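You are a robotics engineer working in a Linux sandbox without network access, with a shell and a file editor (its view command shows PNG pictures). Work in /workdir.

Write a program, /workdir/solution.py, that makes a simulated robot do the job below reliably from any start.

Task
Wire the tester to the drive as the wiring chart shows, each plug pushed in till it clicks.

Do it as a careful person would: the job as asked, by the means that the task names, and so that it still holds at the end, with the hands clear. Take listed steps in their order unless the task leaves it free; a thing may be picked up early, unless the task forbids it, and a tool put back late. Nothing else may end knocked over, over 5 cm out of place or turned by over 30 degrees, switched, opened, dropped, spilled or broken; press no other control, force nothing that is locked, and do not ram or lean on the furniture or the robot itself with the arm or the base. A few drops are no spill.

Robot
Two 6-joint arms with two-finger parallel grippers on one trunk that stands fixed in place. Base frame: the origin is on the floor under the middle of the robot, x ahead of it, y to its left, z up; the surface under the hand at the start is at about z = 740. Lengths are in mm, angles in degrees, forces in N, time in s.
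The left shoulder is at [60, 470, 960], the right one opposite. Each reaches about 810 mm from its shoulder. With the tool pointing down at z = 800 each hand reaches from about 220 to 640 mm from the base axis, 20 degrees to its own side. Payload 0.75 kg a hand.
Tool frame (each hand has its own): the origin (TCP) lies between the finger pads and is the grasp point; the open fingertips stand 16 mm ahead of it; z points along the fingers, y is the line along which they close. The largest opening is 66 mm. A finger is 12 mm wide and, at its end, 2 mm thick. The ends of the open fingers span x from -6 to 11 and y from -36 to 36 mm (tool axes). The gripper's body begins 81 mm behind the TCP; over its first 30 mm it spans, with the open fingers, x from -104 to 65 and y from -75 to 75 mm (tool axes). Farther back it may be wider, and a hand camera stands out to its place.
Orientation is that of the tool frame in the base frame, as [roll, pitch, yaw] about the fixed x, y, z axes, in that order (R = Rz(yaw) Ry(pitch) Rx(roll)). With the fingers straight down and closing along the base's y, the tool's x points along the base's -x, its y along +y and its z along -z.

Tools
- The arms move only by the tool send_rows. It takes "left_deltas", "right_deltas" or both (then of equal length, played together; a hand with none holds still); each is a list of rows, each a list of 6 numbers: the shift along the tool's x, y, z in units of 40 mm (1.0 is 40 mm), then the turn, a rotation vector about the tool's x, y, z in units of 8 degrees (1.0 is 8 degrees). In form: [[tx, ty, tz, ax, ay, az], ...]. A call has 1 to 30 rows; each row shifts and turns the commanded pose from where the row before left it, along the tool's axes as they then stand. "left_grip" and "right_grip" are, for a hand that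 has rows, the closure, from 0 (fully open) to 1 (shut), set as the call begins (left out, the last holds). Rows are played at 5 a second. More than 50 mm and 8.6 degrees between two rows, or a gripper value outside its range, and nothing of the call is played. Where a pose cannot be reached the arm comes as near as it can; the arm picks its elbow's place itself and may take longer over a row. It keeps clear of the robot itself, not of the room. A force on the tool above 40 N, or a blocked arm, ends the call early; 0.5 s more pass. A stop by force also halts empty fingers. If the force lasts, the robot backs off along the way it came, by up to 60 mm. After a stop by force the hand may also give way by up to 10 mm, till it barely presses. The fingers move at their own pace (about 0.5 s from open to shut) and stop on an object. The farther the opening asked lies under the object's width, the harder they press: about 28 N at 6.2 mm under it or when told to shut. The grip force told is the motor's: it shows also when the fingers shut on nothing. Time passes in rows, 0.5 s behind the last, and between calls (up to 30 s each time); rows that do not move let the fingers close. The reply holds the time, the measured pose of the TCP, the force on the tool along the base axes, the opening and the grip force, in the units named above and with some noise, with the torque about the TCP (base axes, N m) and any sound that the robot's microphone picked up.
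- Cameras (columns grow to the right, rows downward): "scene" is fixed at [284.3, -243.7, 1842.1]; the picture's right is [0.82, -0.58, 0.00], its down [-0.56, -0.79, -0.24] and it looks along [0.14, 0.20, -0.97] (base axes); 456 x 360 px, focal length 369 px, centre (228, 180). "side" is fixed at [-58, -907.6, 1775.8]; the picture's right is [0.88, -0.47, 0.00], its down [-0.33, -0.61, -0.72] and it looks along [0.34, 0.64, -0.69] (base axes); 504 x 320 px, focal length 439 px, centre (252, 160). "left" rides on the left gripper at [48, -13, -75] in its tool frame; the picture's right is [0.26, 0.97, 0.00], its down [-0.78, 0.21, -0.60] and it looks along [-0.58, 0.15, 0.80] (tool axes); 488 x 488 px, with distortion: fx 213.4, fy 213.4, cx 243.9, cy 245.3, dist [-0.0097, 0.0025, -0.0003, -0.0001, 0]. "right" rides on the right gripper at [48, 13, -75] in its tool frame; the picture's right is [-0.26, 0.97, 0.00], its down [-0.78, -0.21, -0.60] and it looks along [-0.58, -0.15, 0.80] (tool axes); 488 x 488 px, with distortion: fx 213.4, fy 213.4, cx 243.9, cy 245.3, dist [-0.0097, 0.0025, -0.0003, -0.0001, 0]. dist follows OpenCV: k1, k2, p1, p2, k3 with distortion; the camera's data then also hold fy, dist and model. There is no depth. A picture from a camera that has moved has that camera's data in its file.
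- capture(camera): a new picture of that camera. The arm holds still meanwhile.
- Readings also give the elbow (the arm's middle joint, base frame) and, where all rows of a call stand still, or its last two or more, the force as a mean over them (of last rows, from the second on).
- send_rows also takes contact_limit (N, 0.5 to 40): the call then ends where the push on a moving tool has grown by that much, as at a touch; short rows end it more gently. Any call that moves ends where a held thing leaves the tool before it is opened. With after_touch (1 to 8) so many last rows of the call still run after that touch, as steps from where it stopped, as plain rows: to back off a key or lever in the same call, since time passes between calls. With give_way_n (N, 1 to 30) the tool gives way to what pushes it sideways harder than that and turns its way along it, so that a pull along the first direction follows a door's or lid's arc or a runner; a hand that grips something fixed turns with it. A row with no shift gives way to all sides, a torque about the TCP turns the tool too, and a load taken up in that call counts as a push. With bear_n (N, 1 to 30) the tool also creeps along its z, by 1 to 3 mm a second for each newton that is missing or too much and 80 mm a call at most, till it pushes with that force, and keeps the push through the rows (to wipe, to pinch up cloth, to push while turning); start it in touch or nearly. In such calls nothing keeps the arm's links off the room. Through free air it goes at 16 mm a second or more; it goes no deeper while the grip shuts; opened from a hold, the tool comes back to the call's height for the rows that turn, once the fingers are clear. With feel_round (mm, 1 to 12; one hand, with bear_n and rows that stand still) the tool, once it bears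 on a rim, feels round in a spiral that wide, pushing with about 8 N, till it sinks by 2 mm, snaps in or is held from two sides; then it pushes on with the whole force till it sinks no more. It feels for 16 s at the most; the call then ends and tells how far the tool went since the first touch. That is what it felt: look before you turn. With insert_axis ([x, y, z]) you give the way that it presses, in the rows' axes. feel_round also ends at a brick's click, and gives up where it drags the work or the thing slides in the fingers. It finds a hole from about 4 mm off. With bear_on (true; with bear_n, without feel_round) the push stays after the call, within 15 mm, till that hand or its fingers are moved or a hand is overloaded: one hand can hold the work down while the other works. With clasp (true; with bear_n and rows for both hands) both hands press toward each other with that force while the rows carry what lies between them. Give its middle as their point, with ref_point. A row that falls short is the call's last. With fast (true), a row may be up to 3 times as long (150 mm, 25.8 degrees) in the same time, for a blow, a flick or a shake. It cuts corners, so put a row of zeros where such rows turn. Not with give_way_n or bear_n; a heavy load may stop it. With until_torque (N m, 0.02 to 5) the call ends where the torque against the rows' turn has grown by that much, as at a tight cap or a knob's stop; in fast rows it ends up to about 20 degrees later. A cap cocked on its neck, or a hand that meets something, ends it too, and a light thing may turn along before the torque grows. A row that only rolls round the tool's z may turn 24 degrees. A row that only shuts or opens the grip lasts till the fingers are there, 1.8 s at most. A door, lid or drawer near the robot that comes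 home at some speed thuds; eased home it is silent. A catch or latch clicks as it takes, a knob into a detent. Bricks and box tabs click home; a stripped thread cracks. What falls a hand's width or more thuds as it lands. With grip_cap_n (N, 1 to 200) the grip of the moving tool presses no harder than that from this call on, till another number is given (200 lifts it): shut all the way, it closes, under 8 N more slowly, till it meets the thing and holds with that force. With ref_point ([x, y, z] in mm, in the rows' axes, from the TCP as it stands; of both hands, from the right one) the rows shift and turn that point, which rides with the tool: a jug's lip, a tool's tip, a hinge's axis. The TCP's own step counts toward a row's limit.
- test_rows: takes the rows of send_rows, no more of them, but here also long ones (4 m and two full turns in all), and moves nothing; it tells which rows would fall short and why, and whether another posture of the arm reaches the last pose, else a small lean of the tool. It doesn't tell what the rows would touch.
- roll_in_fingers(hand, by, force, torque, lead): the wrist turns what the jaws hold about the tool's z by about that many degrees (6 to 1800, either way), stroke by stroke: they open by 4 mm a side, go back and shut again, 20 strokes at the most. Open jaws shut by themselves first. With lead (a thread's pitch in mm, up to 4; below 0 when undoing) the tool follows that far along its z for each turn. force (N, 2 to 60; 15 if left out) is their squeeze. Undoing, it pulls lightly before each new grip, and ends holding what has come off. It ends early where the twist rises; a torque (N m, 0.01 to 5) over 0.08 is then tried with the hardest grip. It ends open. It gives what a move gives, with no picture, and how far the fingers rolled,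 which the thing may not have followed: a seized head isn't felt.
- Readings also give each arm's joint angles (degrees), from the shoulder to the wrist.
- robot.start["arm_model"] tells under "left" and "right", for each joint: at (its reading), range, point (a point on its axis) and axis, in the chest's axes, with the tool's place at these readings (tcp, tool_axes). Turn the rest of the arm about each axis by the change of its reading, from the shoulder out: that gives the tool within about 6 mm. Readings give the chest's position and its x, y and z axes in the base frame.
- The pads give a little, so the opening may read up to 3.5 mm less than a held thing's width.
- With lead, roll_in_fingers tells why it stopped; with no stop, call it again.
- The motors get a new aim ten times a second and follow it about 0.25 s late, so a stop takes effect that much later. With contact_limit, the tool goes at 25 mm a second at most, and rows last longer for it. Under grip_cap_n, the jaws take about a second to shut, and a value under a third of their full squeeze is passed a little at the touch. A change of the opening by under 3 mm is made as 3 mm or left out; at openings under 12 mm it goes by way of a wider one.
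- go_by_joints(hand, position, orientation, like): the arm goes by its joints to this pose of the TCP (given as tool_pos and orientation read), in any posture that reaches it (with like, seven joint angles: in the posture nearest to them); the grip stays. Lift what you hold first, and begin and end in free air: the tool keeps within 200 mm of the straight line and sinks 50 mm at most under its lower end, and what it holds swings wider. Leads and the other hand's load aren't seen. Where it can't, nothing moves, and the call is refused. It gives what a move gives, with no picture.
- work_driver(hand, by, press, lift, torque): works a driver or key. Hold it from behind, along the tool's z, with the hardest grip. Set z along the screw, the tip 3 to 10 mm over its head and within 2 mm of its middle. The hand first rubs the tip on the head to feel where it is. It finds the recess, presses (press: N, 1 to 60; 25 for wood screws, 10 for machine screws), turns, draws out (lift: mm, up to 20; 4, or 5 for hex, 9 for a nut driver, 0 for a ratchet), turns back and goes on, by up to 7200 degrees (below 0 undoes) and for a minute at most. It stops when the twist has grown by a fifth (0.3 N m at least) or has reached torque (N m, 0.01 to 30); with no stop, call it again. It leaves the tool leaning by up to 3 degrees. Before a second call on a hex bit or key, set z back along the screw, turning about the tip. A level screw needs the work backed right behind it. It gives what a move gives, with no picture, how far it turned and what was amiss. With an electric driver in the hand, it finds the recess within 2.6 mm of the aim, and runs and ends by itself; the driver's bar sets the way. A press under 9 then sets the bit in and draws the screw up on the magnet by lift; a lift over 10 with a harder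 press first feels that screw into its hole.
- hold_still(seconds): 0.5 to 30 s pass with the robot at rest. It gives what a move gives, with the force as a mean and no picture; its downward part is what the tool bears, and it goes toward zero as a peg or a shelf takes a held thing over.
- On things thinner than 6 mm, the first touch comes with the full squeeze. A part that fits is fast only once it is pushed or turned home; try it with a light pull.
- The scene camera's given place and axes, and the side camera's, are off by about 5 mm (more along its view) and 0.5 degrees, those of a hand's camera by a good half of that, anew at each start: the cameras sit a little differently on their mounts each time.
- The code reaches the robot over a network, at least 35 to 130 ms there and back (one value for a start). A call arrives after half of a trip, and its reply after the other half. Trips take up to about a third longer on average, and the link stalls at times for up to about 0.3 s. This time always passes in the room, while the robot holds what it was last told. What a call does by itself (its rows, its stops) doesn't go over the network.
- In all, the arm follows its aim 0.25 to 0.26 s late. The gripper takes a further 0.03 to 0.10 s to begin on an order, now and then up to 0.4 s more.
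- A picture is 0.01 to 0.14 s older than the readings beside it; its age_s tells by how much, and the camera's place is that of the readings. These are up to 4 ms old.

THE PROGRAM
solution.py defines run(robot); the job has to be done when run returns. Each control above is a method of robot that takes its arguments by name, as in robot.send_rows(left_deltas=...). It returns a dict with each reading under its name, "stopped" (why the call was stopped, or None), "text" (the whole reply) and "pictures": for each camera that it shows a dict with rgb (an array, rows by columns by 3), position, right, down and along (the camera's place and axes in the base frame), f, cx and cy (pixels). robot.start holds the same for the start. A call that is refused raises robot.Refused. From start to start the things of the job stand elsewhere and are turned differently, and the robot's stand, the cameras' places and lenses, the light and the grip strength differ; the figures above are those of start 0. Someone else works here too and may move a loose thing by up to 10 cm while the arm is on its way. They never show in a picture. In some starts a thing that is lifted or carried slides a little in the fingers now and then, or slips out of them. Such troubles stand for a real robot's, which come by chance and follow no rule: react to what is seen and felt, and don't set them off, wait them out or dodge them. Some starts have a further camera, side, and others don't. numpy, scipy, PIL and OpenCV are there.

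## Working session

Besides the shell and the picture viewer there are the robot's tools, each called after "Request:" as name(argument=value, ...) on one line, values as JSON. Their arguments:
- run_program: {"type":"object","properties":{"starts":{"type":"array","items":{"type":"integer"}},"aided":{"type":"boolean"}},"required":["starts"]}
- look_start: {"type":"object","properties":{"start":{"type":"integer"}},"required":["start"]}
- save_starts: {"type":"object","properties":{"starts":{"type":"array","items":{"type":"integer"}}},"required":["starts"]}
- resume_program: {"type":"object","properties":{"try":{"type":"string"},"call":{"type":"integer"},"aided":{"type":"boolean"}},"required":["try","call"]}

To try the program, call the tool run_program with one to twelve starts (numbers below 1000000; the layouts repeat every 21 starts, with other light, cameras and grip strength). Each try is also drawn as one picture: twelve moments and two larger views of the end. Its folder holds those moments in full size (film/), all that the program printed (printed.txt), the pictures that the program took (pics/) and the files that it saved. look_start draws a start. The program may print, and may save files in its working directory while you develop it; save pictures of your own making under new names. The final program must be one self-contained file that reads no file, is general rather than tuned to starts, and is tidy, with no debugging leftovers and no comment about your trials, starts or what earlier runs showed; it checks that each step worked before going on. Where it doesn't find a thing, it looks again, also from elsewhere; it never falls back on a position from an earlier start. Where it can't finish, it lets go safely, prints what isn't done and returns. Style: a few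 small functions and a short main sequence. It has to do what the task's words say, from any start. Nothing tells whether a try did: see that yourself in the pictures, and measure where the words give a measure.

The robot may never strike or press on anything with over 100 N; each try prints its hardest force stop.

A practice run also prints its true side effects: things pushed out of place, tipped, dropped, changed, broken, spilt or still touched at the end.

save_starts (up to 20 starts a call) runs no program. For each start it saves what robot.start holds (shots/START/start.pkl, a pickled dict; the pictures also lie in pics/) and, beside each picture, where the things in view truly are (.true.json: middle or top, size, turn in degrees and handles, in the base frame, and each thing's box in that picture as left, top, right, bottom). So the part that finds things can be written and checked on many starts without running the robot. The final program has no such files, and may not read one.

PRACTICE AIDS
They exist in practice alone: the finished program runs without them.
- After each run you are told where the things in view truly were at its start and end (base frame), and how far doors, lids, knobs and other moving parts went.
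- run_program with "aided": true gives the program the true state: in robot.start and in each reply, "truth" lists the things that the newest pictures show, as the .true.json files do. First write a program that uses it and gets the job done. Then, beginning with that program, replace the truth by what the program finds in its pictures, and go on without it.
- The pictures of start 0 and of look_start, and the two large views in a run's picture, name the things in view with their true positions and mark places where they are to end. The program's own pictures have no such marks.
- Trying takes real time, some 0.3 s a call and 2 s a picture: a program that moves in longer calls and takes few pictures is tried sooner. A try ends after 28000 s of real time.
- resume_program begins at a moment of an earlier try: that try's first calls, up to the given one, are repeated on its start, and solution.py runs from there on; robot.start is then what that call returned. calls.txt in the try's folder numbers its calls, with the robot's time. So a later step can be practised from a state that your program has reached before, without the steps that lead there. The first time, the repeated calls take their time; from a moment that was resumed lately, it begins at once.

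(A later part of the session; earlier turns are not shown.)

```bash
cd /workdir && cut -c1-200 runs/039_start223/trace.txt | head -60; cat build; ls src old; wc -l src/*
```

```text
  check 9 filled True there True [-4.5  2.   0.2] [0.99]
JOB call 24 yellow s9 cost 1.3 ('right', 13, 0) ('right', 13, 0) at [ 473.1 -402.4  788.8] [-2.6  2. ] loose 2
  hover [-0.2  0.1  0. ] h43.6 [-1.7  2. ] 0.99 true-est [-2.4  0.4 -3.7] tilt 91
  hover [ 0.1  0.3 -0.6] h42.9 [-2.9 -0.6] 0.99 true-est [-2.7  0.2 -3.2] tilt 91
  grip w 13.7 24.0 hold [ 0.1 10.6 13.1] y-0.1 err [0.1 0.1 0.1]
   !! call 34 heard: pop
  !! rise -3.5
  sight hold [ 0.6 -0.2  0.7] y-1.0 0.97 mouth [ 0.  -0.1 -0. ] true-est [-1.1  0.1 -3.7] tilt 87
  touch [-3.1 -0.   0.5] [-1.1 -0.1  0.3] [-0.5 -1.1 -0. ]
   push True 4:1.8 6:4.3 8:5.1 10:6.1 12:9.7 [ 9.7  0.2 -0.7] [-19.1  -1.4   1.5]
  check 4 filled False there True [-0.8  0.5 -0.6] [0.99]
JOB call 76 purple s4 cost 2.1 ('right', 20, 12) ('right', 20, 0) at [475.3 -63.2 788.6] [-1.7 -0.2] loose 1
  hover [-1.3 -0.6 -0. ] h43.4 [-0.3 -0.2] 0.99 true-est [-0.5 -0.2 -3.6] tilt 91
  hover [-1.3 -0.7 -0. ] h43.4 [ 0.7 -1.8] 0.99 true-est [-0.5 -0.2 -3.7] tilt 91
  grip w 13.7 23.8 hold [ 0.6 11.4 20.3] y0.3 err [ 0.5 -0.2  0.2]
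  check 4 filled False there True [-5.1  1.1 -1.3] [0.98]
JOB call 112 purple s4 cost 2.9 ('right', 20, 12) ('right', 20, 0) at [470.9 -62.5 787.9] [-3.  -1.2] loose 1
  hover [-1.3 -0.8 -0. ] h42.7 [-1.5 -1.2] 0.99 true-est [-0.1  0.4 -4. ] tilt 92
  hover [-1.6 -0.4  0.6] h43.3 [-0.6 -2.6] 0.99 true-est [ 0.2 -0.  -4.6] tilt 92
  grip w 13.4 24.1 hold [-0.5 10.5 19.9] y0.2 err [-0.1  0.1 -1.1]
   !! call 122 heard: pop
  sight hold [ 0.7 -0.4  0.3] y-0.7 0.95 mouth [ 0.  -0.5 -0.4] true-est [ 1.7 -0.2 -5.5] tilt 90
  touch [-4.4  0.8  0.4] [-1.3 -0.2 -0.2] [-0.8  0.5 -1.2]
   push True 4:2.5 6:3.4 8:3.9 10:4.3 12:4.7 14:4.9 16:9.0 [ 9.   0.4 -0.2] [-29.6 -11.7   3. ]
#!/bin/bash
cd /workdir
if [ "$1" = final ]; then cat src/*.py | grep -v '#DBG' > solution.py; else cat src/*.py exp/dbg.py > solution.py; fi
python3 -m py_compile solution.py && wc -l solution.py
old:
final030.py
final037.py
src021
src022
src023
src024
src029
src031
src037

src:
a_core.py
b_calib.py
c_sockets.py
d_chart.py
e_survey.py
f_plugs.py
g_plan.py
h_work.py
  242 src/a_core.py
   62 src/b_calib.py
  102 src/c_sockets.py
   80 src/d_chart.py
   99 src/e_survey.py
  207 src/f_plugs.py
  163 src/g_plan.py
  263 src/h_work.py
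 1218 total
```

```bash
cd /workdir && ./build final && awk 'length>120' solution.py; grep -n -i 'trace\|DBG\|truth' solution.py; cp solution.py old/final040.py; sed -n 1,420p solution.py
```

```text
1203 solution.py
"""Wire the tester to the drive as the wiring chart shows.

The hand cameras calibrate the arms, find the sockets and read the chart. Then, round by round, the robot checks the
plugs that are in, looks for the loose ones, and takes the easiest to its socket, where it pushes it till it clicks.

Poses are 4 x 4 matrices in the base frame; lengths are in mm, angles in degrees.
"""
import collections
import functools
import itertools
import re

import cv2
import numpy as np
from scipy import ndimage
from scipy.optimize import least_squares, linear_sum_assignment
from scipy.spatial.transform import Rotation

UP = np.array([0.0, 0.0, 1.0])
TRUNK_X = 172.0  # the front of the robot's own base plate
JOINTS = [0, 1, 3, 4, 5, 6]
FRICTION = np.array([0.27, 0.62, 0.45, 0.11, 0.13, 0.28])  # how far each joint trails its command
STIFFNESS = np.array([1.33, 4.5, 4.1, 1.0, 1.45, 0.5])     # N m for each degree that a joint lags
# A finger in the tool frame, level by level: z, front x, back x, inner y and outer y, both from the pad.
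FINGER = np.array([(-75, -36, 22, 5, 32), (-62, -30, 22, 4.5, 28), (-30, -19, 21, 2.6, 19), (16, -2, 9, 0, 2)])


# ---------------------------------------------------------------- geometry

def unit(v):
    return np.asarray(v, float) / np.linalg.norm(v, axis=-1, keepdims=True)


def frame(position=(0, 0, 0), rotation=np.eye(3)):
    pose = np.eye(4)
    pose[:3, :3], pose[:3, 3] = rotation, position
    return pose


def turn(rotvec):
    return cv2.Rodrigues(np.radians(np.asarray(rotvec, float)))[0]


def rotvec(rotation):
    return Rotation.from_matrix(rotation).as_rotvec(degrees=True)


def place(pose, points):
    return np.asarray(points, float) @ pose[:3, :3].T + pose[:3, 3]


def hand_pose(position, yaw=0.0, tilt=0.0, roll=0.0):
    """Fingers down and leaning forward by tilt, the camera looking toward yaw."""
    lean = Rotation.from_euler('ZXY', [yaw, roll, -tilt], degrees=True).as_matrix()
    return frame(position, lean @ np.diag([-1.0, 1.0, -1.0]))


def raised(pose, height):
    return frame(height * UP) @ pose


def line(start, end, step=30.0, step_turn=6.5):
    """Poses along the straight way from start to end, without the first."""
    shift, spin = end[:3, 3] - start[:3, 3], rotvec(end[:3, :3] @ start[:3, :3].T)
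    count = int(max(np.linalg.norm(shift) / step, np.linalg.norm(spin) / step_turn)) + 1
    return [frame(start[:3, 3] + shift * k / count, turn(spin * k / count) @ start[:3, :3])
            for k in range(1, count + 1)]


# ---------------------------------------------------------------- arms

def camera_pose(picture):
    axes = np.transpose([picture[axis] for axis in ('right', 'down', 'along')])
    return frame(picture['position'], turn(rotvec(axes)))


class Arm:
    """One arm, steered by its true pose: the readings corrected by `errors`."""

    def __init__(self, robot, side):
        self.robot, self.side, self.sign = robot, side, 1 if side == 'left' else -1
        model, chest = robot.start['arm_model'][side], robot.start['chest position']
        self.zero = np.array(model['at'])[JOINTS]
        self.limits = np.array(model['range'])[JOINTS]
        self.pivots = np.array(model['point'])[JOINTS] + chest
        self.axes = unit(np.array(model['axis'])[JOINTS])
        self.tool = frame(np.add(model['tcp'], chest), turn(rotvec(np.transpose(model['tool_axes']))))
        self.errors = np.zeros(15)  # joint zeros, camera shift, camera turn, shift of the arm
        self.trail = np.zeros(6)    # -1 to 1: on which side of its friction each joint rests
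        self.clicked = False        # whether a click was heard since this was last reset
        self.read(robot.start)
        self.mount = np.linalg.inv(self.forward(self.joints)[0]) @ camera_pose(robot.start['pictures'][side])

    def forward(self, joints):
        """The tool's pose at these joint angles, and its Jacobian."""
        pose, axes, pivots = np.eye(4), [], []
        for axis, pivot, angle in zip(self.axes, self.pivots, joints - self.zero):
            axes.append(pose[:3, :3] @ axis)
            pivots.append(place(pose, pivot))
            spin = turn(axis * angle)
            pose = pose @ frame(pivot - spin @ pivot, spin)
        pose = pose @ self.tool
        return pose, np.vstack([np.radians(np.cross(axes, pose[:3, 3] - pivots)).T, np.transpose(axes)])

    def inverse(self, goal, joints):
        """The joint angles near the given ones that reach goal, or None."""
        for _ in range(40):
            pose, jacobian = self.forward(joints)
            miss = np.r_[goal[:3, 3] - pose[:3, 3], rotvec(goal[:3, :3] @ pose[:3, :3].T)]
            if np.abs(miss).max() < 0.005:
                return joints
            step = np.linalg.lstsq(jacobian, miss, rcond=None)[0]
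            joints = joints + step * min(1.0, 20 / np.abs(step).max())
        return None

    def read(self, reply):
        self.width, self.force = reply[self.side + '_grip_width'], reply[self.side + '_ft_force']
        self.clicked |= bool(re.search('heard.*(snap|click)', reply['text']))
        self.joints = np.array(reply[self.side + '_joint angles'])[JOINTS]
        rotation = Rotation.from_euler('xyz', reply[self.side + '_orientation'], degrees=True)
        self.refine(frame(reply[self.side + '_tool_pos'], rotation.as_matrix()))

    def refine(self, tool):
        """Bring the joint angles in line with a reading of the tool's pose, which is finer."""
        finer = self.inverse(tool, self.joints)
        if finer is not None and np.abs(finer - self.joints).max() < 3:
            self.joints = finer

    def pose(self, joints=None):
        joints = self.joints if joints is None else joints
        return frame(self.errors[12:]) @ self.forward(joints + self.errors[:6])[0]

    def lens(self):
        """The camera's pose in the tool frame."""
        return self.mount @ frame(self.errors[6:9], turn(self.errors[9:12]))

    def joints_for(self, pose, near):
        joints = self.inverse(frame(-self.errors[12:]) @ pose, near + self.errors[:6])
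        return None if joints is None else joints - self.errors[:6]

    def strain(self, point, force):
        """By how much the command has to lead each joint for the tool to push with this force at a point."""
        pose, jacobian = self.forward(self.joints + self.errors[:6])
        moment = np.degrees(jacobian[:3].T @ force) + jacobian[3:].T @ np.cross(point - pose[:3, 3], force)
        return moment / 1000 / STIFFNESS

    def plan(self, goals, step=30.0):
        """Joint angles along straight lines through the goals, or None where they leave the reach."""
        path, start = [self.joints], self.pose()
        for goal in goals:
            for pose in line(start, goal, step):
                joints = self.joints_for(pose, path[-1])
                if joints is None or np.abs(joints - np.clip(joints, *self.limits.T)).max() > 0:
                    return None
                path.append(joints)
            start = goal
        return path

    def send(self, commands, rest, grip=None):
        """Play commanded joint angles, of which the first is the one that holds now."""
        rows, last = [], self.forward(commands[0])[0]
        for command in commands[1:]:
            for pose in line(last, self.forward(command)[0], 45, 8):
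                change, last = np.linalg.inv(last) @ pose, pose
                rows.append(np.r_[change[:3, 3] / 40, rotvec(change[:3, :3]) / 8].tolist())
        rows += [[0.0] * 6] * rest
        closure = {} if grip is None else {self.side + '_grip': float(1 - grip / 66)}
        for first in range(0, len(rows), 30):
            try:
                reply = self.robot.send_rows(**{self.side + '_deltas': rows[first:first + 30]}, **closure)
            except self.robot.Refused:
                return False
            self.read(reply)
            if reply['stopped']:
                self.trail = np.zeros(6)
                return False
        return True

    def play(self, path, rest=1, grip=None):
        """Send the joints along a path, each led by as much as its friction holds it back."""
        commands = [path[0] + self.trail * FRICTION]
        for before, joints in zip(path, path[1:]):
            lead = np.clip((joints - before) / 0.06, -1, 1)
            self.trail = self.trail + (np.sign(lead) - self.trail) * lead ** 2
            commands.append(joints + self.trail * FRICTION)
        return self.send(commands, rest, grip)

    def grip(self, opening):
        return self.send([self.joints + self.trail * FRICTION], 4, opening)

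    def move(self, *goals, step=30.0, **options):
        path = self.plan(goals, step)
        return path is not None and self.play(path, **options)

    def look(self):
        picture = self.robot.capture(camera=self.side)['pictures'][self.side]
        self.refine(camera_pose(picture) @ np.linalg.inv(self.mount))
        return Picture(self, picture)


class Picture:
    """An undistorted picture from a hand's camera."""

    def __init__(self, arm, data):
        self.arm, self.joints, self.width = arm, arm.joints, arm.width
        self.matrix = np.array([[data['f'], 0, data['cx']],
                                [0, data.get('fy', data['f']), data['cy']], [0, 0, 1.0]])
        size = data['rgb'].shape[1::-1]
        maps = cv2.initUndistortRectifyMap(self.matrix, np.array(data.get('dist', np.zeros(5)), float),
                                           None, self.matrix, size, cv2.CV_32FC1)
        self.rgb = cv2.remap(data['rgb'], *maps, cv2.INTER_CUBIC, borderMode=cv2.BORDER_REPLICATE)
        self.grey = cv2.cvtColor(self.rgb, cv2.COLOR_RGB2GRAY)
        self.features = None

    def camera(self):
        return self.arm.pose(self.joints) @ self.arm.lens()

    def project(self, points):
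        seen = place(np.linalg.inv(self.camera()), points)
        seen[..., 2] = np.maximum(seen[..., 2], 1.0)
        return (seen[..., :2] / seen[..., 2:]) * self.matrix.diagonal()[:2] + self.matrix[:2, 2]

    def rays(self, pixels):
        """Directions of these pixels in the camera's own axes."""
        return unit(np.c_[pixels, np.ones(len(pixels))] @ np.linalg.inv(self.matrix).T)

    def clear(self, margin=2):
        """The pixels that the fingers leave free."""
        clear = np.ones(self.grey.shape, np.uint8)
        for side in (-1, 1):
            corners = [(x, side * (y + self.width / 2 + 0.5), z)
                       for z, *level in FINGER for x in level[:2] for y in level[2:]]
            pixels = self.project(place(self.arm.pose(self.joints), corners))
            cv2.fillConvexPoly(clear, cv2.convexHull(np.int32(pixels.round())), 0)
        return cv2.erode(clear, np.ones((2 * margin + 1, 2 * margin + 1)), borderValue=0)

    def sample(self, image, points):
        """The values of an image of this picture at 3D points (rows by columns by 3), and where it sees them."""
        pixels = self.project(points).astype(np.float32)
        return (cv2.remap(image.astype(np.float32), pixels, None, cv2.INTER_LINEAR),
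                cv2.remap(self.clear(), pixels, None, cv2.INTER_NEAREST) > 0)


# ---------------------------------------------------------------- calibration

ERROR_SPREAD = np.array([2, 1, 1, 4, 2, 4] + [2.0] * 3 + [0.35] * 3 + [0.8] * 3)


def matched_rays(first, second):
    """Rays, in each camera's axes, to features that both pictures show."""
    for picture in (first, second):
        if picture.features is None:
            finder = cv2.SIFT_create(1200, contrastThreshold=0.015, enable_precise_upscale=True)
            spots, looks = finder.detectAndCompute(cv2.normalize(picture.grey, None, 0, 255, cv2.NORM_MINMAX),
                                                   picture.clear(7))
            picture.features = np.array([spot.pt for spot in spots]), looks
    if min(len(first.features[0]), len(second.features[0])) < 15:
        return None
    pairs = cv2.BFMatcher().knnMatch(first.features[1], second.features[1], k=2)
    pairs = np.array([(a.queryIdx, a.trainIdx) for a, b in pairs if a.distance < 0.68 * b.distance])
    if len(pairs) < 15:
        return None
    here, there = first.rays(first.features[0][pairs[:, 0]]), second.rays(second.features[0][pairs[:, 1]])
    agree = cv2.findEssentialMat(here[:, :2] / here[:, 2:], there[:, :2] / there[:, 2:], np.eye(3),
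                                 cv2.RANSAC, 0.999, 0.004)[1]
    if agree is None or agree.sum() < 12:
        return None
    return here[agree.ravel() > 0], there[agree.ravel() > 0]


def calibrate(arms, pictures):
    """Set the arms' errors so that the rays to the same feature meet. Returns the points where they do."""
    found = [(i, k, matched_rays(pictures[i], pictures[k]))
             for i, k in itertools.combinations(range(len(pictures)), 2)]
    found = [(i, k, *rays) for i, k, rays in found if rays is not None]
    one, other = (np.concatenate([np.full(len(pair[2]), pair[n]) for pair in found]) for n in (0, 1))
    here, there = (np.concatenate([pair[n] for pair in found]) for n in (2, 3))
    weight = np.concatenate([np.full(len(pair[2]), (1 + len(pair[2]) / 15) ** -0.5) for pair in found])

    def sights(errors):
        for arm, own in zip(arms, errors.reshape(2, -1)):
            arm.errors = own * ERROR_SPREAD
        cameras = np.array([picture.camera() for picture in pictures])
        return (cameras[one, :3, 3], cameras[other, :3, 3] - cameras[one, :3, 3],
                np.einsum('nij,nj->ni', cameras[one, :3, :3], here),
                np.einsum('nij,nj->ni', cameras[other, :3, :3], there))

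    def misses(errors):
        _, base, a, b = sights(errors)
        across_a, across_b = np.cross(base, a), np.cross(base, b)
        size = np.sqrt((across_a ** 2 + across_b ** 2).sum(1) + 25)
        return pictures[0].matrix[0, 0] * (across_a * b).sum(1) / size

    errors = np.concatenate([arm.errors / ERROR_SPREAD for arm in arms])
    for tolerance in (30, 10, 4, 2, 1, 0.6, 0.4, 0.4, 0.4):
        miss = misses(errors)
        trust = weight / np.hypot(miss, tolerance) * 1.5
        slopes = np.transpose([(misses(errors + step) - miss) * trust / 1e-3 for step in 1e-3 * np.eye(30)])
        errors = errors - np.linalg.solve(slopes.T @ slopes + np.eye(30), slopes.T @ (miss * trust) + errors)
    eye, base, a, b = sights(errors)
    normal = np.cross(a, b)
    points = eye + a * ((np.cross(base, b) * normal).sum(1) / (normal ** 2).sum(1))[:, None]
    return points[(np.abs(misses(errors)) < 0.7) & (np.linalg.norm(normal, axis=1) > 0.15)]


# ---------------------------------------------------------------- sockets

TABLE_Z = 740.0
# Brightness of a socket from its middle outward: hole, lip, lead-in, ring, panel.
SOCKET_RADII = [0, 4.3, 4.9, 5.5, 6.2, 8.1, 8.8, 10.7, 11.4, 20]
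SOCKET_SHADES = [0, 0, 0.7, 0.7, 0.3, 0.3, 1, 1, 0.3, 0.3]


def sheet(centre, right, down, width, height, step):
    """A grid of 3D points on a plane, as the pixels of a flat view of it."""
    across, along = (step * (np.arange(2 * n + 1) - n) for n in (round(width / step / 2), round(height / step / 2)))
    return centre + across[None, :, None] * right + along[:, None, None] * down


def socket_pattern(half, step):
    """A socket seen from the front, on a square of 2 * half + 1 pixels."""
    radii = np.hypot(*np.ogrid[-4 * half:4 * half + 1, -4 * half:4 * half + 1]) * step / 4
    shades = np.interp(radii, SOCKET_RADII, SOCKET_SHADES).astype(np.float32)
    return ndimage.gaussian_filter(shades, 2 / step)[::4, ::4]


def socket_likeness(picture, points, pattern):
    """How much the picture looks like a socket at each point of a sheet; NaN where it is hidden."""
    flat, seen = picture.sample(picture.grey, points)
    likeness = np.pad(cv2.matchTemplate(flat, pattern, cv2.TM_CCOEFF_NORMED), len(pattern) // 2)
    return np.where(ndimage.minimum_filter(seen, len(pattern) - 2, mode='constant'), likeness, np.nan)


def sweep_for_sockets(pictures):
    """Rough places of the sockets: where upright planes, swept across the bench, show one in all pictures."""
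    found, pattern = [], socket_pattern(9, 1.5)
    for x in np.arange(440, 660, 4.0):
        points = sheet([x, -50, TABLE_Z + 50], [0, -1, 0], -UP, 1100, 90, 1.5)
        each = np.array([socket_likeness(p, points, pattern) for p in pictures if p.camera()[0, 3] < x - 60])
        score = np.nansum(each, 0) / (np.isfinite(each).sum(0) + 2)
        peaks = (score == ndimage.maximum_filter(score, 9)) & (score > 0.2)
        found += zip(score[peaks], points[peaks])
    places = []
    for _, point in sorted(found, key=lambda pair: -pair[0]):
        if all(np.hypot(*(point - other)[:2] * [0.3, 1]) > 25 for other in places):
            places.append(point)
    return places


def socket_rows(places):
    """The two best rows of evenly spaced sockets among the places, the left one first."""
    places, rows = np.array(places), []
    for first, last in itertools.combinations(places, 2):
        row = np.linspace(first, last, 5)
        gaps = np.linalg.norm((row[:, None] - places) * [0.4, 1, 1], axis=2).min(1)
        if 120 < abs(first[1] - last[1]) < 220 and abs(first[2] - last[2]) < 6 and (gaps < 5).sum() >= 4:
            rows.append((np.minimum(gaps, 10).sum(), row[np.argsort(-row[:, 1])]))
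    best = []
    for _, row in sorted(rows, key=lambda pair: pair[0]):
        if all(abs(row[2, 1] - other[2, 1]) > 180 for other in best):
            best.append(row)
    return sorted(best[:2], key=lambda row: -row[2, 1])


def inward_of(row):
    return unit(np.cross(row[0] - row[-1], UP))


def sight_socket(picture, centre, inward, visible=0.9):
    """Where on its panel, near centre, one picture shows at least that share of a socket, or None."""
    step, right = 0.25, np.cross(inward, UP)
    for reach in (7.0, 1.5):
        flat, seen = picture.sample(picture.grey, sheet(centre, right, -UP, 26, 26, step))
        if seen.mean() < visible:
            return None
        pattern = socket_pattern(len(flat) // 2 + round(reach / step), step)
        likeness = np.nan_to_num(cv2.matchTemplate(pattern, flat, cv2.TM_CCOEFF_NORMED, mask=np.uint8(seen)))
        peak = ndimage.center_of_mass(np.maximum(likeness - likeness.max() + 0.02, 0))
        down, across = (len(likeness) // 2 - np.array(peak)) * step
        centre = centre + across * right - down * UP
    return centre if likeness.max() > 0.6 else None


def locate_socket(pictures, centre, inward):
    """The point where the lines of sight to a socket meet, or None if too few pictures show it."""
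    for _ in range(2):
        eyes = [(p.camera()[:3, 3], p) for p in pictures]
        sights = [(eye, sight_socket(p, centre, inward)) for eye, p in eyes if unit(centre - eye) @ inward > 0.45]
        sights = [(eye, spot) for eye, spot in sights if spot is not None]
        if len(sights) < 3:
            return None
        across = np.array([(np.eye(3) - np.outer(unit(spot - eye), unit(spot - eye)))
                           / np.linalg.norm(spot - eye) ** 2 for eye, spot in sights])
        centre = np.linalg.solve(across.sum(0), np.einsum('nij,nj->i', across, [spot for _, spot in sights]))
    return centre


def refine_row(pictures, row):
    """The evenly spaced row through those of its sockets that can be located, or None."""
    found = [(k, locate_socket(pictures, socket, inward_of(row))) for k, socket in enumerate(row)]
    found = [(k, socket) for k, socket in found if socket is not None]
    if len(found) < 3:
        return None
    pitch, first = np.polyfit(*zip(*found), 1)
    return first + np.arange(len(row))[:, None] * pitch


# ---------------------------------------------------------------- wiring chart

def chart_plane(points, behind):
    """Middle and normal of the leaning plane behind the sockets that holds the most feature points."""
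    offset = points - behind
    points = points[(offset[:, 0] > 120) & (offset[:, 0] < 500) & (abs(offset[:, 1]) < 450) & (offset[:, 2] > -20)]
    best = np.zeros(len(points), bool)
    for trio in points[np.random.default_rng(0).integers(len(points), size=(1500, 3))]:
        normal = np.cross(trio[1] - trio[0], trio[2] - trio[0])
        size = np.linalg.norm(normal)
        if abs(normal[0]) > 0.7 * size > 0:
            best = max(best, abs((points - trio[0]) @ normal) < 3 * size, key=np.sum)
    middle = points[best].mean(0)
```

```bash
cd /workdir && sed -n 420,800p solution.py
```

```text
    middle = points[best].mean(0)
    normal = np.linalg.svd(points[best] - middle, full_matrices=False)[2][2]
    return middle, normal * np.sign(normal[0])


def flat_view(pictures, points, shade):
    """The pictures blended on a sheet, near ones counting most; each is scaled so that this percentile is 1."""
    total, weights = 0, 1e-30
    for picture in pictures:
        flat, seen = picture.sample(picture.rgb, points)
        if seen.mean() > 0.2:
            weight = seen[..., None] * np.linalg.norm(points - picture.camera()[:3, 3], axis=2, keepdims=True) ** -8
            total, weights = total + weight * flat / np.percentile(flat[seen], shade, axis=0), weights + weight
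    return np.where(weights > 1e-29, total / weights, 1.0).astype(np.float32)


def word(ink):
    """The lettering in a strip, stretched to a fixed size, as a unit vector."""
    parts, _ = ndimage.label(ink > 0.45 * np.percentile(ink, 97))
    cut = np.r_[parts[0], parts[-1], parts[:, 0], parts[:, -1], 0]
    down, across = np.nonzero(~np.isin(parts, cut))
    if len(down) < 20:
        return np.zeros(64 * 16)
    crop = ink[down.min():down.max() + 1, across.min():across.max() + 1]
    crop = cv2.GaussianBlur(cv2.resize(crop, (64, 16), interpolation=cv2.INTER_AREA), (0, 0), 1.0)
    return unit((crop - crop.mean()).ravel())


def chart_rows(pictures, middle, normal):
    """Each row of the chart from the top down: the lead's colour and the words at its two ends."""
    right = unit(np.cross(normal, UP))
    flat = flat_view(pictures, sheet(middle, right, np.cross(normal, right), 560, 460, 1.0), 75)
    paper = cv2.morphologyEx(flat, cv2.MORPH_CLOSE, np.ones((35, 35)))
    ink = 1 - (flat / cv2.blur(paper, (15, 15))).min(2)
    bars, _ = ndimage.label(cv2.morphologyEx(ink, cv2.MORPH_OPEN, np.ones((3, 61))) > 0.3)
    rows = []
    for high, wide in ndimage.find_objects(bars):
        y, left, right = (high.start + high.stop) // 2, wide.start, wide.stop
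        if 130 < right - left < 260 and high.stop - high.start < 25 and 85 < left < right < 500 and 25 < y < 435:
            colour = np.median(flat[y - 1:y + 2, left:right], axis=(0, 1)) / np.median(paper[y, left:right], axis=0)
            strip = ink[y - 24:y + 24]
            rows.append((colour, word(strip[:, left - 85:left - 3]), word(strip[:, right + 3:right + 125])))
    return rows


def label(pictures, socket, inward):
    """The word above a socket."""
    near = [p for p in pictures if unit(socket - p.camera()[:3, 3]) @ inward > 0.6]
    points = sheet(socket + 23 * UP, np.cross(inward, UP), -UP, 42, 18, 0.25)
    return word(flat_view(near, points, 30).mean(2) - 1)


def read_chart(pictures, chart, rows):
    """The leads' colours and the lead for each socket, or None if a word can't be made out."""
    lines = chart_rows([p for p in pictures if p.camera()[2, 3] > rows[0][0, 2] + 150], *chart)
    if len(lines) != len(rows[0]):
        return None
    colours, *words = (np.array(column) for column in zip(*lines))
    leads = []
    for row, ends in zip(rows, words):
        likeness = np.array([label(pictures, socket, inward_of(row)) for socket in row]) @ ends.T
        sockets, own = linear_sum_assignment(-likeness)
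        if likeness[sockets, own].min() < 0.5:
            return None
        leads += list(own)
    return colours, np.array(leads)


# ---------------------------------------------------------------- survey

# Places of the left hand (x, y, z, yaw, tilt); the right hand's are their mirror images about MIRROR_Y.
TOP_VIEWS = [(360, 460, 980, 0, -20), (360, 300, 980, 0, 10), (360, 140, 980, 0, -20), (380, 100, 980, -30, 15)]
SURVEY_VIEWS = TOP_VIEWS + [
    (420, 95, 1040, 0, 45), (400, 125, 900, 0, 20), (430, 75, 860, 10, 30), (440, 255, 870, -25, 20),
    (340, 335, 920, -35, 25), (340, 185, 840, 0, 15), (380, 95, 900, 40, 15), (400, 215, 900, 75, 5),
    (350, 265, 860, 90, 25)]
MIRROR_Y = -65
ELSEWHERE = [(0, 0, 0), (-60, 50, -50), (-15, -45, 30), (-60, -20, -50)]  # shifts of the views when looking again
SOCKET_HEIGHT = 44.0
# Room taken by the tester or the drive, round its middle socket: the panel, and what rises behind it.
HOUSING = np.array([((0, -116, -60), (200, 116, 52)), ((30, -116, -60), (200, 116, 88))])


class Bench:
    """The sockets (the tester's first), the lead that each takes, and which have their plug."""

    def __init__(self, rows, colours, leads):
        self.sockets = [frame(socket, np.transpose([inward_of(row), np.cross(UP, inward_of(row)), UP]))
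                        for row in rows for socket in row]
        self.table = np.mean(rows, (0, 1))[2] - SOCKET_HEIGHT
        self.colours, self.leads, self.filled = colours, leads, np.zeros(len(leads), bool)
        self.clicked = {}                        # by socket that was tried: whether its plug clicked
        self.least = {}                          # by socket: the least depth at which its plug counts as home
        self.stuck = {}                          # by socket: the plug that sits in it without being home
        self.loose = []                          # the plugs that were last seen on the table
        self.put_by = None                       # the socket whose plug the last job laid down
        self.failures = []                       # where plugs lay when a job with them failed
        self.misses = np.zeros(len(leads), int)  # how many jobs failed, for each socket
        self.idle = 0                            # how often no job was found
        self.dice = np.random.default_rng(0)

    def open_sockets(self, lead):
        return np.flatnonzero((self.leads == lead) & ~self.occupied())

    def occupied(self):
        return self.filled | np.isin(range(len(self.leads)), list(self.stuck))

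    def failures_at(self, plug):
        return sum(np.linalg.norm((plug - other)[:3, 3]) < 20 for other in self.failures)

    def gaps(self, points):
        """How near the points come to the housings, and to a plug in each of the sockets."""
        local = np.array([(points - socket[:3, 3]) @ socket[:3, :3] for socket in self.sockets])
        housings = min(np.linalg.norm(local[2::5] - np.clip(local[2::5], *box), axis=2).min() for box in HOUSING)
        return housings, np.linalg.norm(local - np.clip(local, (-60, 0, 0), 0), axis=2).min(1) - 7.5


def park(arm):
    return arm.move(hand_pose((300, 420 * arm.sign, 1000)), grip=66)


def tour(arm, poses):
    """Pictures from those of the poses that the arm reaches."""
    pictures = [arm.look() for pose in poses if arm.move(pose, rest=3, grip=66)]
    park(arm)
    return pictures


def mirrored(arm, views, shift):
    return [frame(shift) @ hand_pose((x, MIRROR_Y + arm.sign * y, z), arm.sign * yaw, tilt)
            for x, y, z, yaw, tilt in views]


def close_views(arm, row, chart, shift):
    """A view of each socket of a row, then one of the chart."""
    views = []
    for socket in row:
        way = socket - arm.pivots[0]
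        yaw = np.degrees(np.arctan2(way[1], way[0])) * 0.55
        views.append(hand_pose(socket + 35 * UP - turn(yaw * UP) @ [65, 0, 0], yaw, 15))
    above = hand_pose(row[2] + [-100, 0, 200], 0, 20)
    facing = hand_pose(chart + [-300, 130 * arm.sign, 160] + shift, -23 * arm.sign, 50)
    return views + [above, facing]


def survey(arms):
    """Calibrate both arms, find the sockets and read the chart. Returns the bench, or None."""
    pictures = []
    for arm in arms:
        park(arm)
    for shift in ELSEWHERE:
        pictures = pictures[-12:] + [p for arm in arms for p in tour(arm, mirrored(arm, SURVEY_VIEWS, shift))]
        landmarks = calibrate(arms, pictures)
        rows = socket_rows(sweep_for_sockets(pictures))
        if len(rows) < 2:
            continue
        chart = chart_plane(landmarks, np.mean(rows, (0, 1)))
        pictures += [p for arm, row in zip(arms, rows) for p in tour(arm, close_views(arm, row, chart[0], shift))]
        landmarks = calibrate(arms, pictures)
        rows = [refine_row(pictures, row) for row in rows]
        if all(row is not None for row in rows):
            wiring = read_chart(pictures, chart_plane(landmarks, np.mean(rows, (0, 1))), rows)
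            if wiring:
                return Bench(rows, *wiring)
    return None


# ---------------------------------------------------------------- plugs

# A plug's pose has its origin in the middle of the coloured barrel and its x axis toward the tip.
TIP = 33.5
SEATED = 12.0  # how deep the tip goes into a socket
LYING = 7.4  # height of the axis of a plug that lies on the table
LEAD_RADIUS = 2.5
# What has the lead's colour, as cylinders (from x, to x, radius): barrel, shoulder, boot and cable.
PARTS = np.array([(-10.4, 10.4, 7.2), (-12.7, -10.4, 5.9), (-18.5, -12.7, 4.1), (-22.3, -18.5, 3.4), (-45, -22.3, 2.3)])


def plug_at(socket, gap):
    """A plug's pose with its tip so far before a socket."""
    return socket @ frame((-TIP - gap, 0, 0))


def is_black(colour):
    return np.ptp(colour) < 0.15


def blackness(shade):
    """From 0 to 1: how dark each pixel is; at a sharp edge, between its two sides, so that shadows count little."""
    dark = ndimage.gaussian_filter(-np.log(shade + 0.08), 0.5)
    least, most = ndimage.minimum_filter(dark, 5), ndimage.maximum_filter(dark, 5)
    sharp = np.clip((most - least) / 0.3 - 1, 0, 1) * np.clip((most - 0.4) / 0.3, 0, 1)
    return (sharp * np.clip((dark - least) / (most - least + 1e-6) * 1.4 - 0.2, 0, 1)
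            + (1 - sharp) * np.clip(2 * dark - 0.85, 0, 1))


def colour_share(rgb, seen, colour):
    """From 0 to 1: how much of each pixel has a lead's colour. The lighter pixels are taken for the table."""
    light = rgb[seen][np.argsort(rgb[seen].min(1))]
    shade = np.maximum(rgb, 0) / (np.median(light[len(light) // 2:], axis=0) + 1e-6)
    tint, own = shade - shade.mean(-1, keepdims=True), colour - colour.mean()
    strength = np.linalg.norm(tint, axis=-1) + 1e-6
    if is_black(colour):
        return blackness(shade.max(-1)) * np.clip(3 - strength / 0.05, 0, 1)
    strength *= np.clip((21 - np.degrees(np.arccos(np.clip(tint @ unit(own) / strength, -1, 1)))) / 8, 0, 1)
    return np.clip(strength / max(np.percentile(strength[seen], 97), np.linalg.norm(own) * 0.8) * 1.25 - 0.1, 0, 1)


@functools.lru_cache(16)
def trunk_edge(picture):
    """The x at which a picture shows the robot's dark base plate to meet the table."""
    points = sheet([TRUNK_X, picture.camera()[1, 3], TABLE_Z], (0, 1, 0), (1, 0, 0), 300, 50, 1)
    flat, seen = picture.sample(picture.grey, points)
    if seen.all(0).sum() > 40:
        rise = np.gradient(ndimage.grey_closing(np.median(np.log(flat[:, seen.all(0)] + 10), 1), 9))
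        if rise.max() > 0.1:
            return points[rise.argmax(), 0, 0]
    return TRUNK_X - 8


def off_trunk(picture, points):
    """Whether a picture shows these points before the table and not before the base plate."""
    eye = picture.camera()[:3, 3]
    sight = points - eye
    return eye[0] + sight[..., 0] * (TABLE_Z - eye[2]) / sight[..., 2] > trunk_edge(picture) + 1.5


def passes_by(plug, eye, rays, parts=PARTS):
    """How far each ray from the eye passes outside these parts of a plug."""
    eye, rays = place(np.linalg.inv(plug), eye), rays @ plug[:3, :3]
    slant = np.hypot(rays[:, 1], rays[:, 2]) + 1e-6
    aside = abs(eye[1] * rays[:, 2] - eye[2] * rays[:, 1]) / slant
    along = eye[0] - rays[:, 0] * (rays[:, 1:] @ eye[1:]) / slant ** 2
    first, last, radius = parts.T[..., None]
    chord = np.sqrt(np.maximum(radius ** 2 - aside ** 2, 0)) * abs(rays[:, 0])
    return np.maximum(aside - radius, (abs(along - (first + last) / 2) - (last - first) / 2) * slant - chord).min(0)


class Patch:
    """The pixels of a picture round a point where a plug of some lead may be."""

    def __init__(self, picture, centre, lead, colours):
        camera = picture.camera()
        self.eye = camera[:3, 3]
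        self.pixel = (centre - self.eye) @ camera[:3, 2] / picture.matrix[0, 0]
        column, row = picture.project(centre).astype(int)
        half = int(70 / self.pixel)
        window = tuple(slice(max(middle - half, 0), max(middle + half, 0)) for middle in (row, column))
        pixels = np.moveaxis(np.indices(picture.grey.shape)[::-1], 0, -1)[window]
        rays = (picture.rays(pixels.reshape(-1, 2)) @ camera[:3, :3].T).reshape(*pixels.shape[:2], 3)
        reached = self.eye + rays * np.linalg.norm(centre - self.eye)
        seen = (picture.clear(1)[window] > 0) & off_trunk(picture, reached)
        seen &= np.linalg.norm(reached - centre, axis=2) < 40
        shares = np.array([colour_share(picture.rgb[window], seen, colour)[seen] if seen.any() else []
                           for colour in colours])
        self.rays, self.share = rays[seen], shares[lead]
        # 0 where another lead may hide the plug; the black one can't be told from shadows
        self.open = np.clip(1 + self.share - 1.5 * shares[[not is_black(colour) for colour in colours]].max(0), 0, 1)
        self.open[self.share > 0.5] = 1

    def near(self, plug, reach):
        """The pixels within reach of a plug at this pose, its lead not counted."""
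        return passes_by(plug, self.eye, self.rays, PARTS[:-1]) < reach

    def expected(self, plug, pixels=slice(None), swell=0.0):
        """The share that the pixels would have with the plug at this pose."""
        return 0.5 - 0.5 * np.tanh(passes_by(plug, self.eye, self.rays[pixels]) / self.pixel - swell)

    def match(self, plug):
        """Up to 1: how well the pixels on and round a plug at this pose agree with it."""
        near = self.near(plug, 5)
        expected = self.expected(plug, near)
        return 1 - ((expected - self.share[near]) ** 2 @ (1 + self.open[near]) / 2 + 1) / (expected @ expected + 1)

    def shows(self, plug, least=0.62):
        """Whether at least that share of a plug's outline at this pose is filled with the colour."""
        inside = self.near(plug, 0)
        return self.share[inside].sum() > least * max(self.open[inside].sum(), inside.sum() / 2, 30)


def fit_plug(patches, guess, spread):
    """The pose that fits the patches; spread is how far it may shift along and turn about the axes of guess."""
    def pose(change):
        return guess @ frame(change[:3] * spread[:3], turn(change[3:6] * spread[3:]))

    def misses(change, pixels):
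        return np.concatenate([(p.expected(pose(change), near, 0.5 * change[6]) - p.share[near]) * p.open[near]
                               for p, near in zip(patches, pixels)] + [change])

    change = np.zeros(7)
    for reach in (12, 2.5):
        pixels = [p.near(pose(change), reach) for p in patches]
        change = least_squares(misses, change, args=(pixels,), x_scale=1.0, ftol=1e-4, max_nfev=20).x
    return pose(change)


def lying_plug(patch, centre):
    """The plug that lies near a point, whichever way it points."""
    turns = [frame(centre, turn(yaw * UP)) @ frame([2, 0, 0]) for yaw in range(0, 360, 15)]
    turns.sort(key=lambda plug: ((patch.expected(plug) - patch.share) ** 2).sum())
    other = next(plug for plug in turns if plug[:3, 0] @ turns[0][:3, 0] < 0)
    return max((fit_plug([patch], plug, [4, 4, 0, 0, 0, 12]) for plug in (turns[0], other)), key=patch.match)


def follow_lead(picture, share, plug, steps):
    """Poses 10 mm apart along the lead behind a lying plug, x toward the plug, wherever it shows as a thin line."""
    spot, found = plug @ frame((-22, 0, LEAD_RADIUS - LYING)), []
    marks = [(-back, aside, 0) for aside in (0, -7, 7) for back in (6, 10, 14, 18)]
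    for _ in range(steps):
        bends = [spot @ frame(rotation=turn(angle * UP)) for angle in range(-32, 33, 4)]
        values, seen = picture.sample(share, np.array([place(bend, marks) for bend in bends]))
        middle, *sides = np.split(values * seen, 3, axis=1)
        thin = (middle - np.maximum(*sides)).mean(1)
        if thin.max() < 0.1:
            break
        spot = bends[thin.argmax()] @ frame((-10, 0, 0))
        found += [spot] * int(thin.max() > 0.7)
    return found


def spot_plugs(picture, lead, bench):
    """The plugs of one lead that a picture shows lying on the table, each after its match."""
    eye, colour = picture.camera()[:3, 3], bench.colours[lead]
    share = colour_share(picture.rgb, picture.clear() > 0, colour)
    points = sheet([400, eye[1], bench.table + LYING], (0, 1, 0), (1, 0, 0), 640, 540, 2)
    flat, seen = picture.sample(share, points)
    flat *= seen & off_trunk(picture, points)
    blob = ndimage.gaussian_filter(flat, 2.2) - ndimage.gaussian_filter(flat, 8)
    peaks = (blob == ndimage.maximum_filter(blob, 11)) & (blob > 0.3) & ndimage.binary_erosion(seen, iterations=8)
    for centre in points[peaks]:
        to_housings, to_plugs = bench.gaps(centre + np.arange(0, 120, 4)[:, None] * unit(eye - centre))
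        if to_housings > 0 and (to_plugs > 10 * (bench.leads == lead))[bench.occupied()].all():
            patch = Patch(picture, centre, lead, bench.colours)
            plug = lying_plug(patch, centre)
            match = patch.match(plug) + min(0.03 * bench.idle, 0.15)
            if match > 0.9 or (match > (0.55 if is_black(colour) else 0.8) and follow_lead(picture, share, plug, 6)):
                yield match, plug


def loose_plugs(pictures, lead, bench):
    """The best matches for the plugs of a lead that aren't in their sockets, from left to right."""
    spots = [spot for picture in pictures for spot in spot_plugs(picture, lead, bench)]
    plugs = []
    for _, plug in sorted(spots, key=lambda spot: 0.1 * bench.failures_at(spot[1]) - spot[0]):
        if all(np.linalg.norm((plug - other)[:3, 3]) > 18 for other in plugs):
            plugs.append(plug)
    return sorted(plugs[:len(bench.open_sockets(lead))], key=lambda plug: -plug[1, 3])


def check_sockets(arm, bench):
    """Look down on the sockets of an arm's row that were tried, and note whether each plug is there and home."""
    middle = 1 if arm.sign > 0 else 8
    tried = [socket for socket in bench.clicked if socket // 5 == middle // 5]
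    view = hand_pose(place(bench.sockets[middle], (0, 30 * arm.sign, 105)), -15 * arm.sign, 8, -28 * arm.sign)
    for picture, socket in itertools.product(tour(arm, [view] if tried else []), tried):
        home = plug_at(bench.sockets[socket], -SEATED)
        patch = Patch(picture, home[:3, 3], bench.leads[socket], bench.colours)
        plug = fit_plug([patch], home @ frame((-3, 0, 0)), [5, 0.7, 0.7, 0, 2, 2])
        deeper, *aside = place(np.linalg.inv(home), plug[:3, 3])
        there = patch.shows(plug, 0.45) and np.hypot(*aside) < 8
        least = bench.least.setdefault(socket, np.clip(deeper - 2, -4.2, -1.8))  # a tug on its lead may draw it out
        bench.filled[socket] = bench.clicked[socket] and there and deeper > least
        bench.stuck.pop(socket, None)
        if there and not bench.filled[socket]:
            bench.stuck[socket] = plug


def is_bare(picture, spot, share):
    """Whether the table is free of a colour where the fingers would come down round a spot."""
    values, seen = picture.sample(share, sheet(spot[:3, 3], spot[:3, 0], spot[:3, 1], 20, 32, 1))
    return seen.all() and (values > 0.6).mean() < 0.02


# ---------------------------------------------------------------- planning

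# Leans of the hand: its tilt toward the tip of the plug and its roll round the plug.
LEANS = list(itertools.product((0, 6, 13, 20, 28, 36), (0, -12, 12, -24, 24, -36, 36, -45, 45)))
OPENING = 24.0
MIDDLE_X = 340.0  # halfway between the robot and the sockets
# The gripper's body in the tool frame (from, to): rail, motor and camera.
BODY = [((-22, -77, -102), (22, 77, -73)), ((-118, -40, -130), (-60, 40, -95)), ((22, -35, -100), (65, 35, -73))]
```

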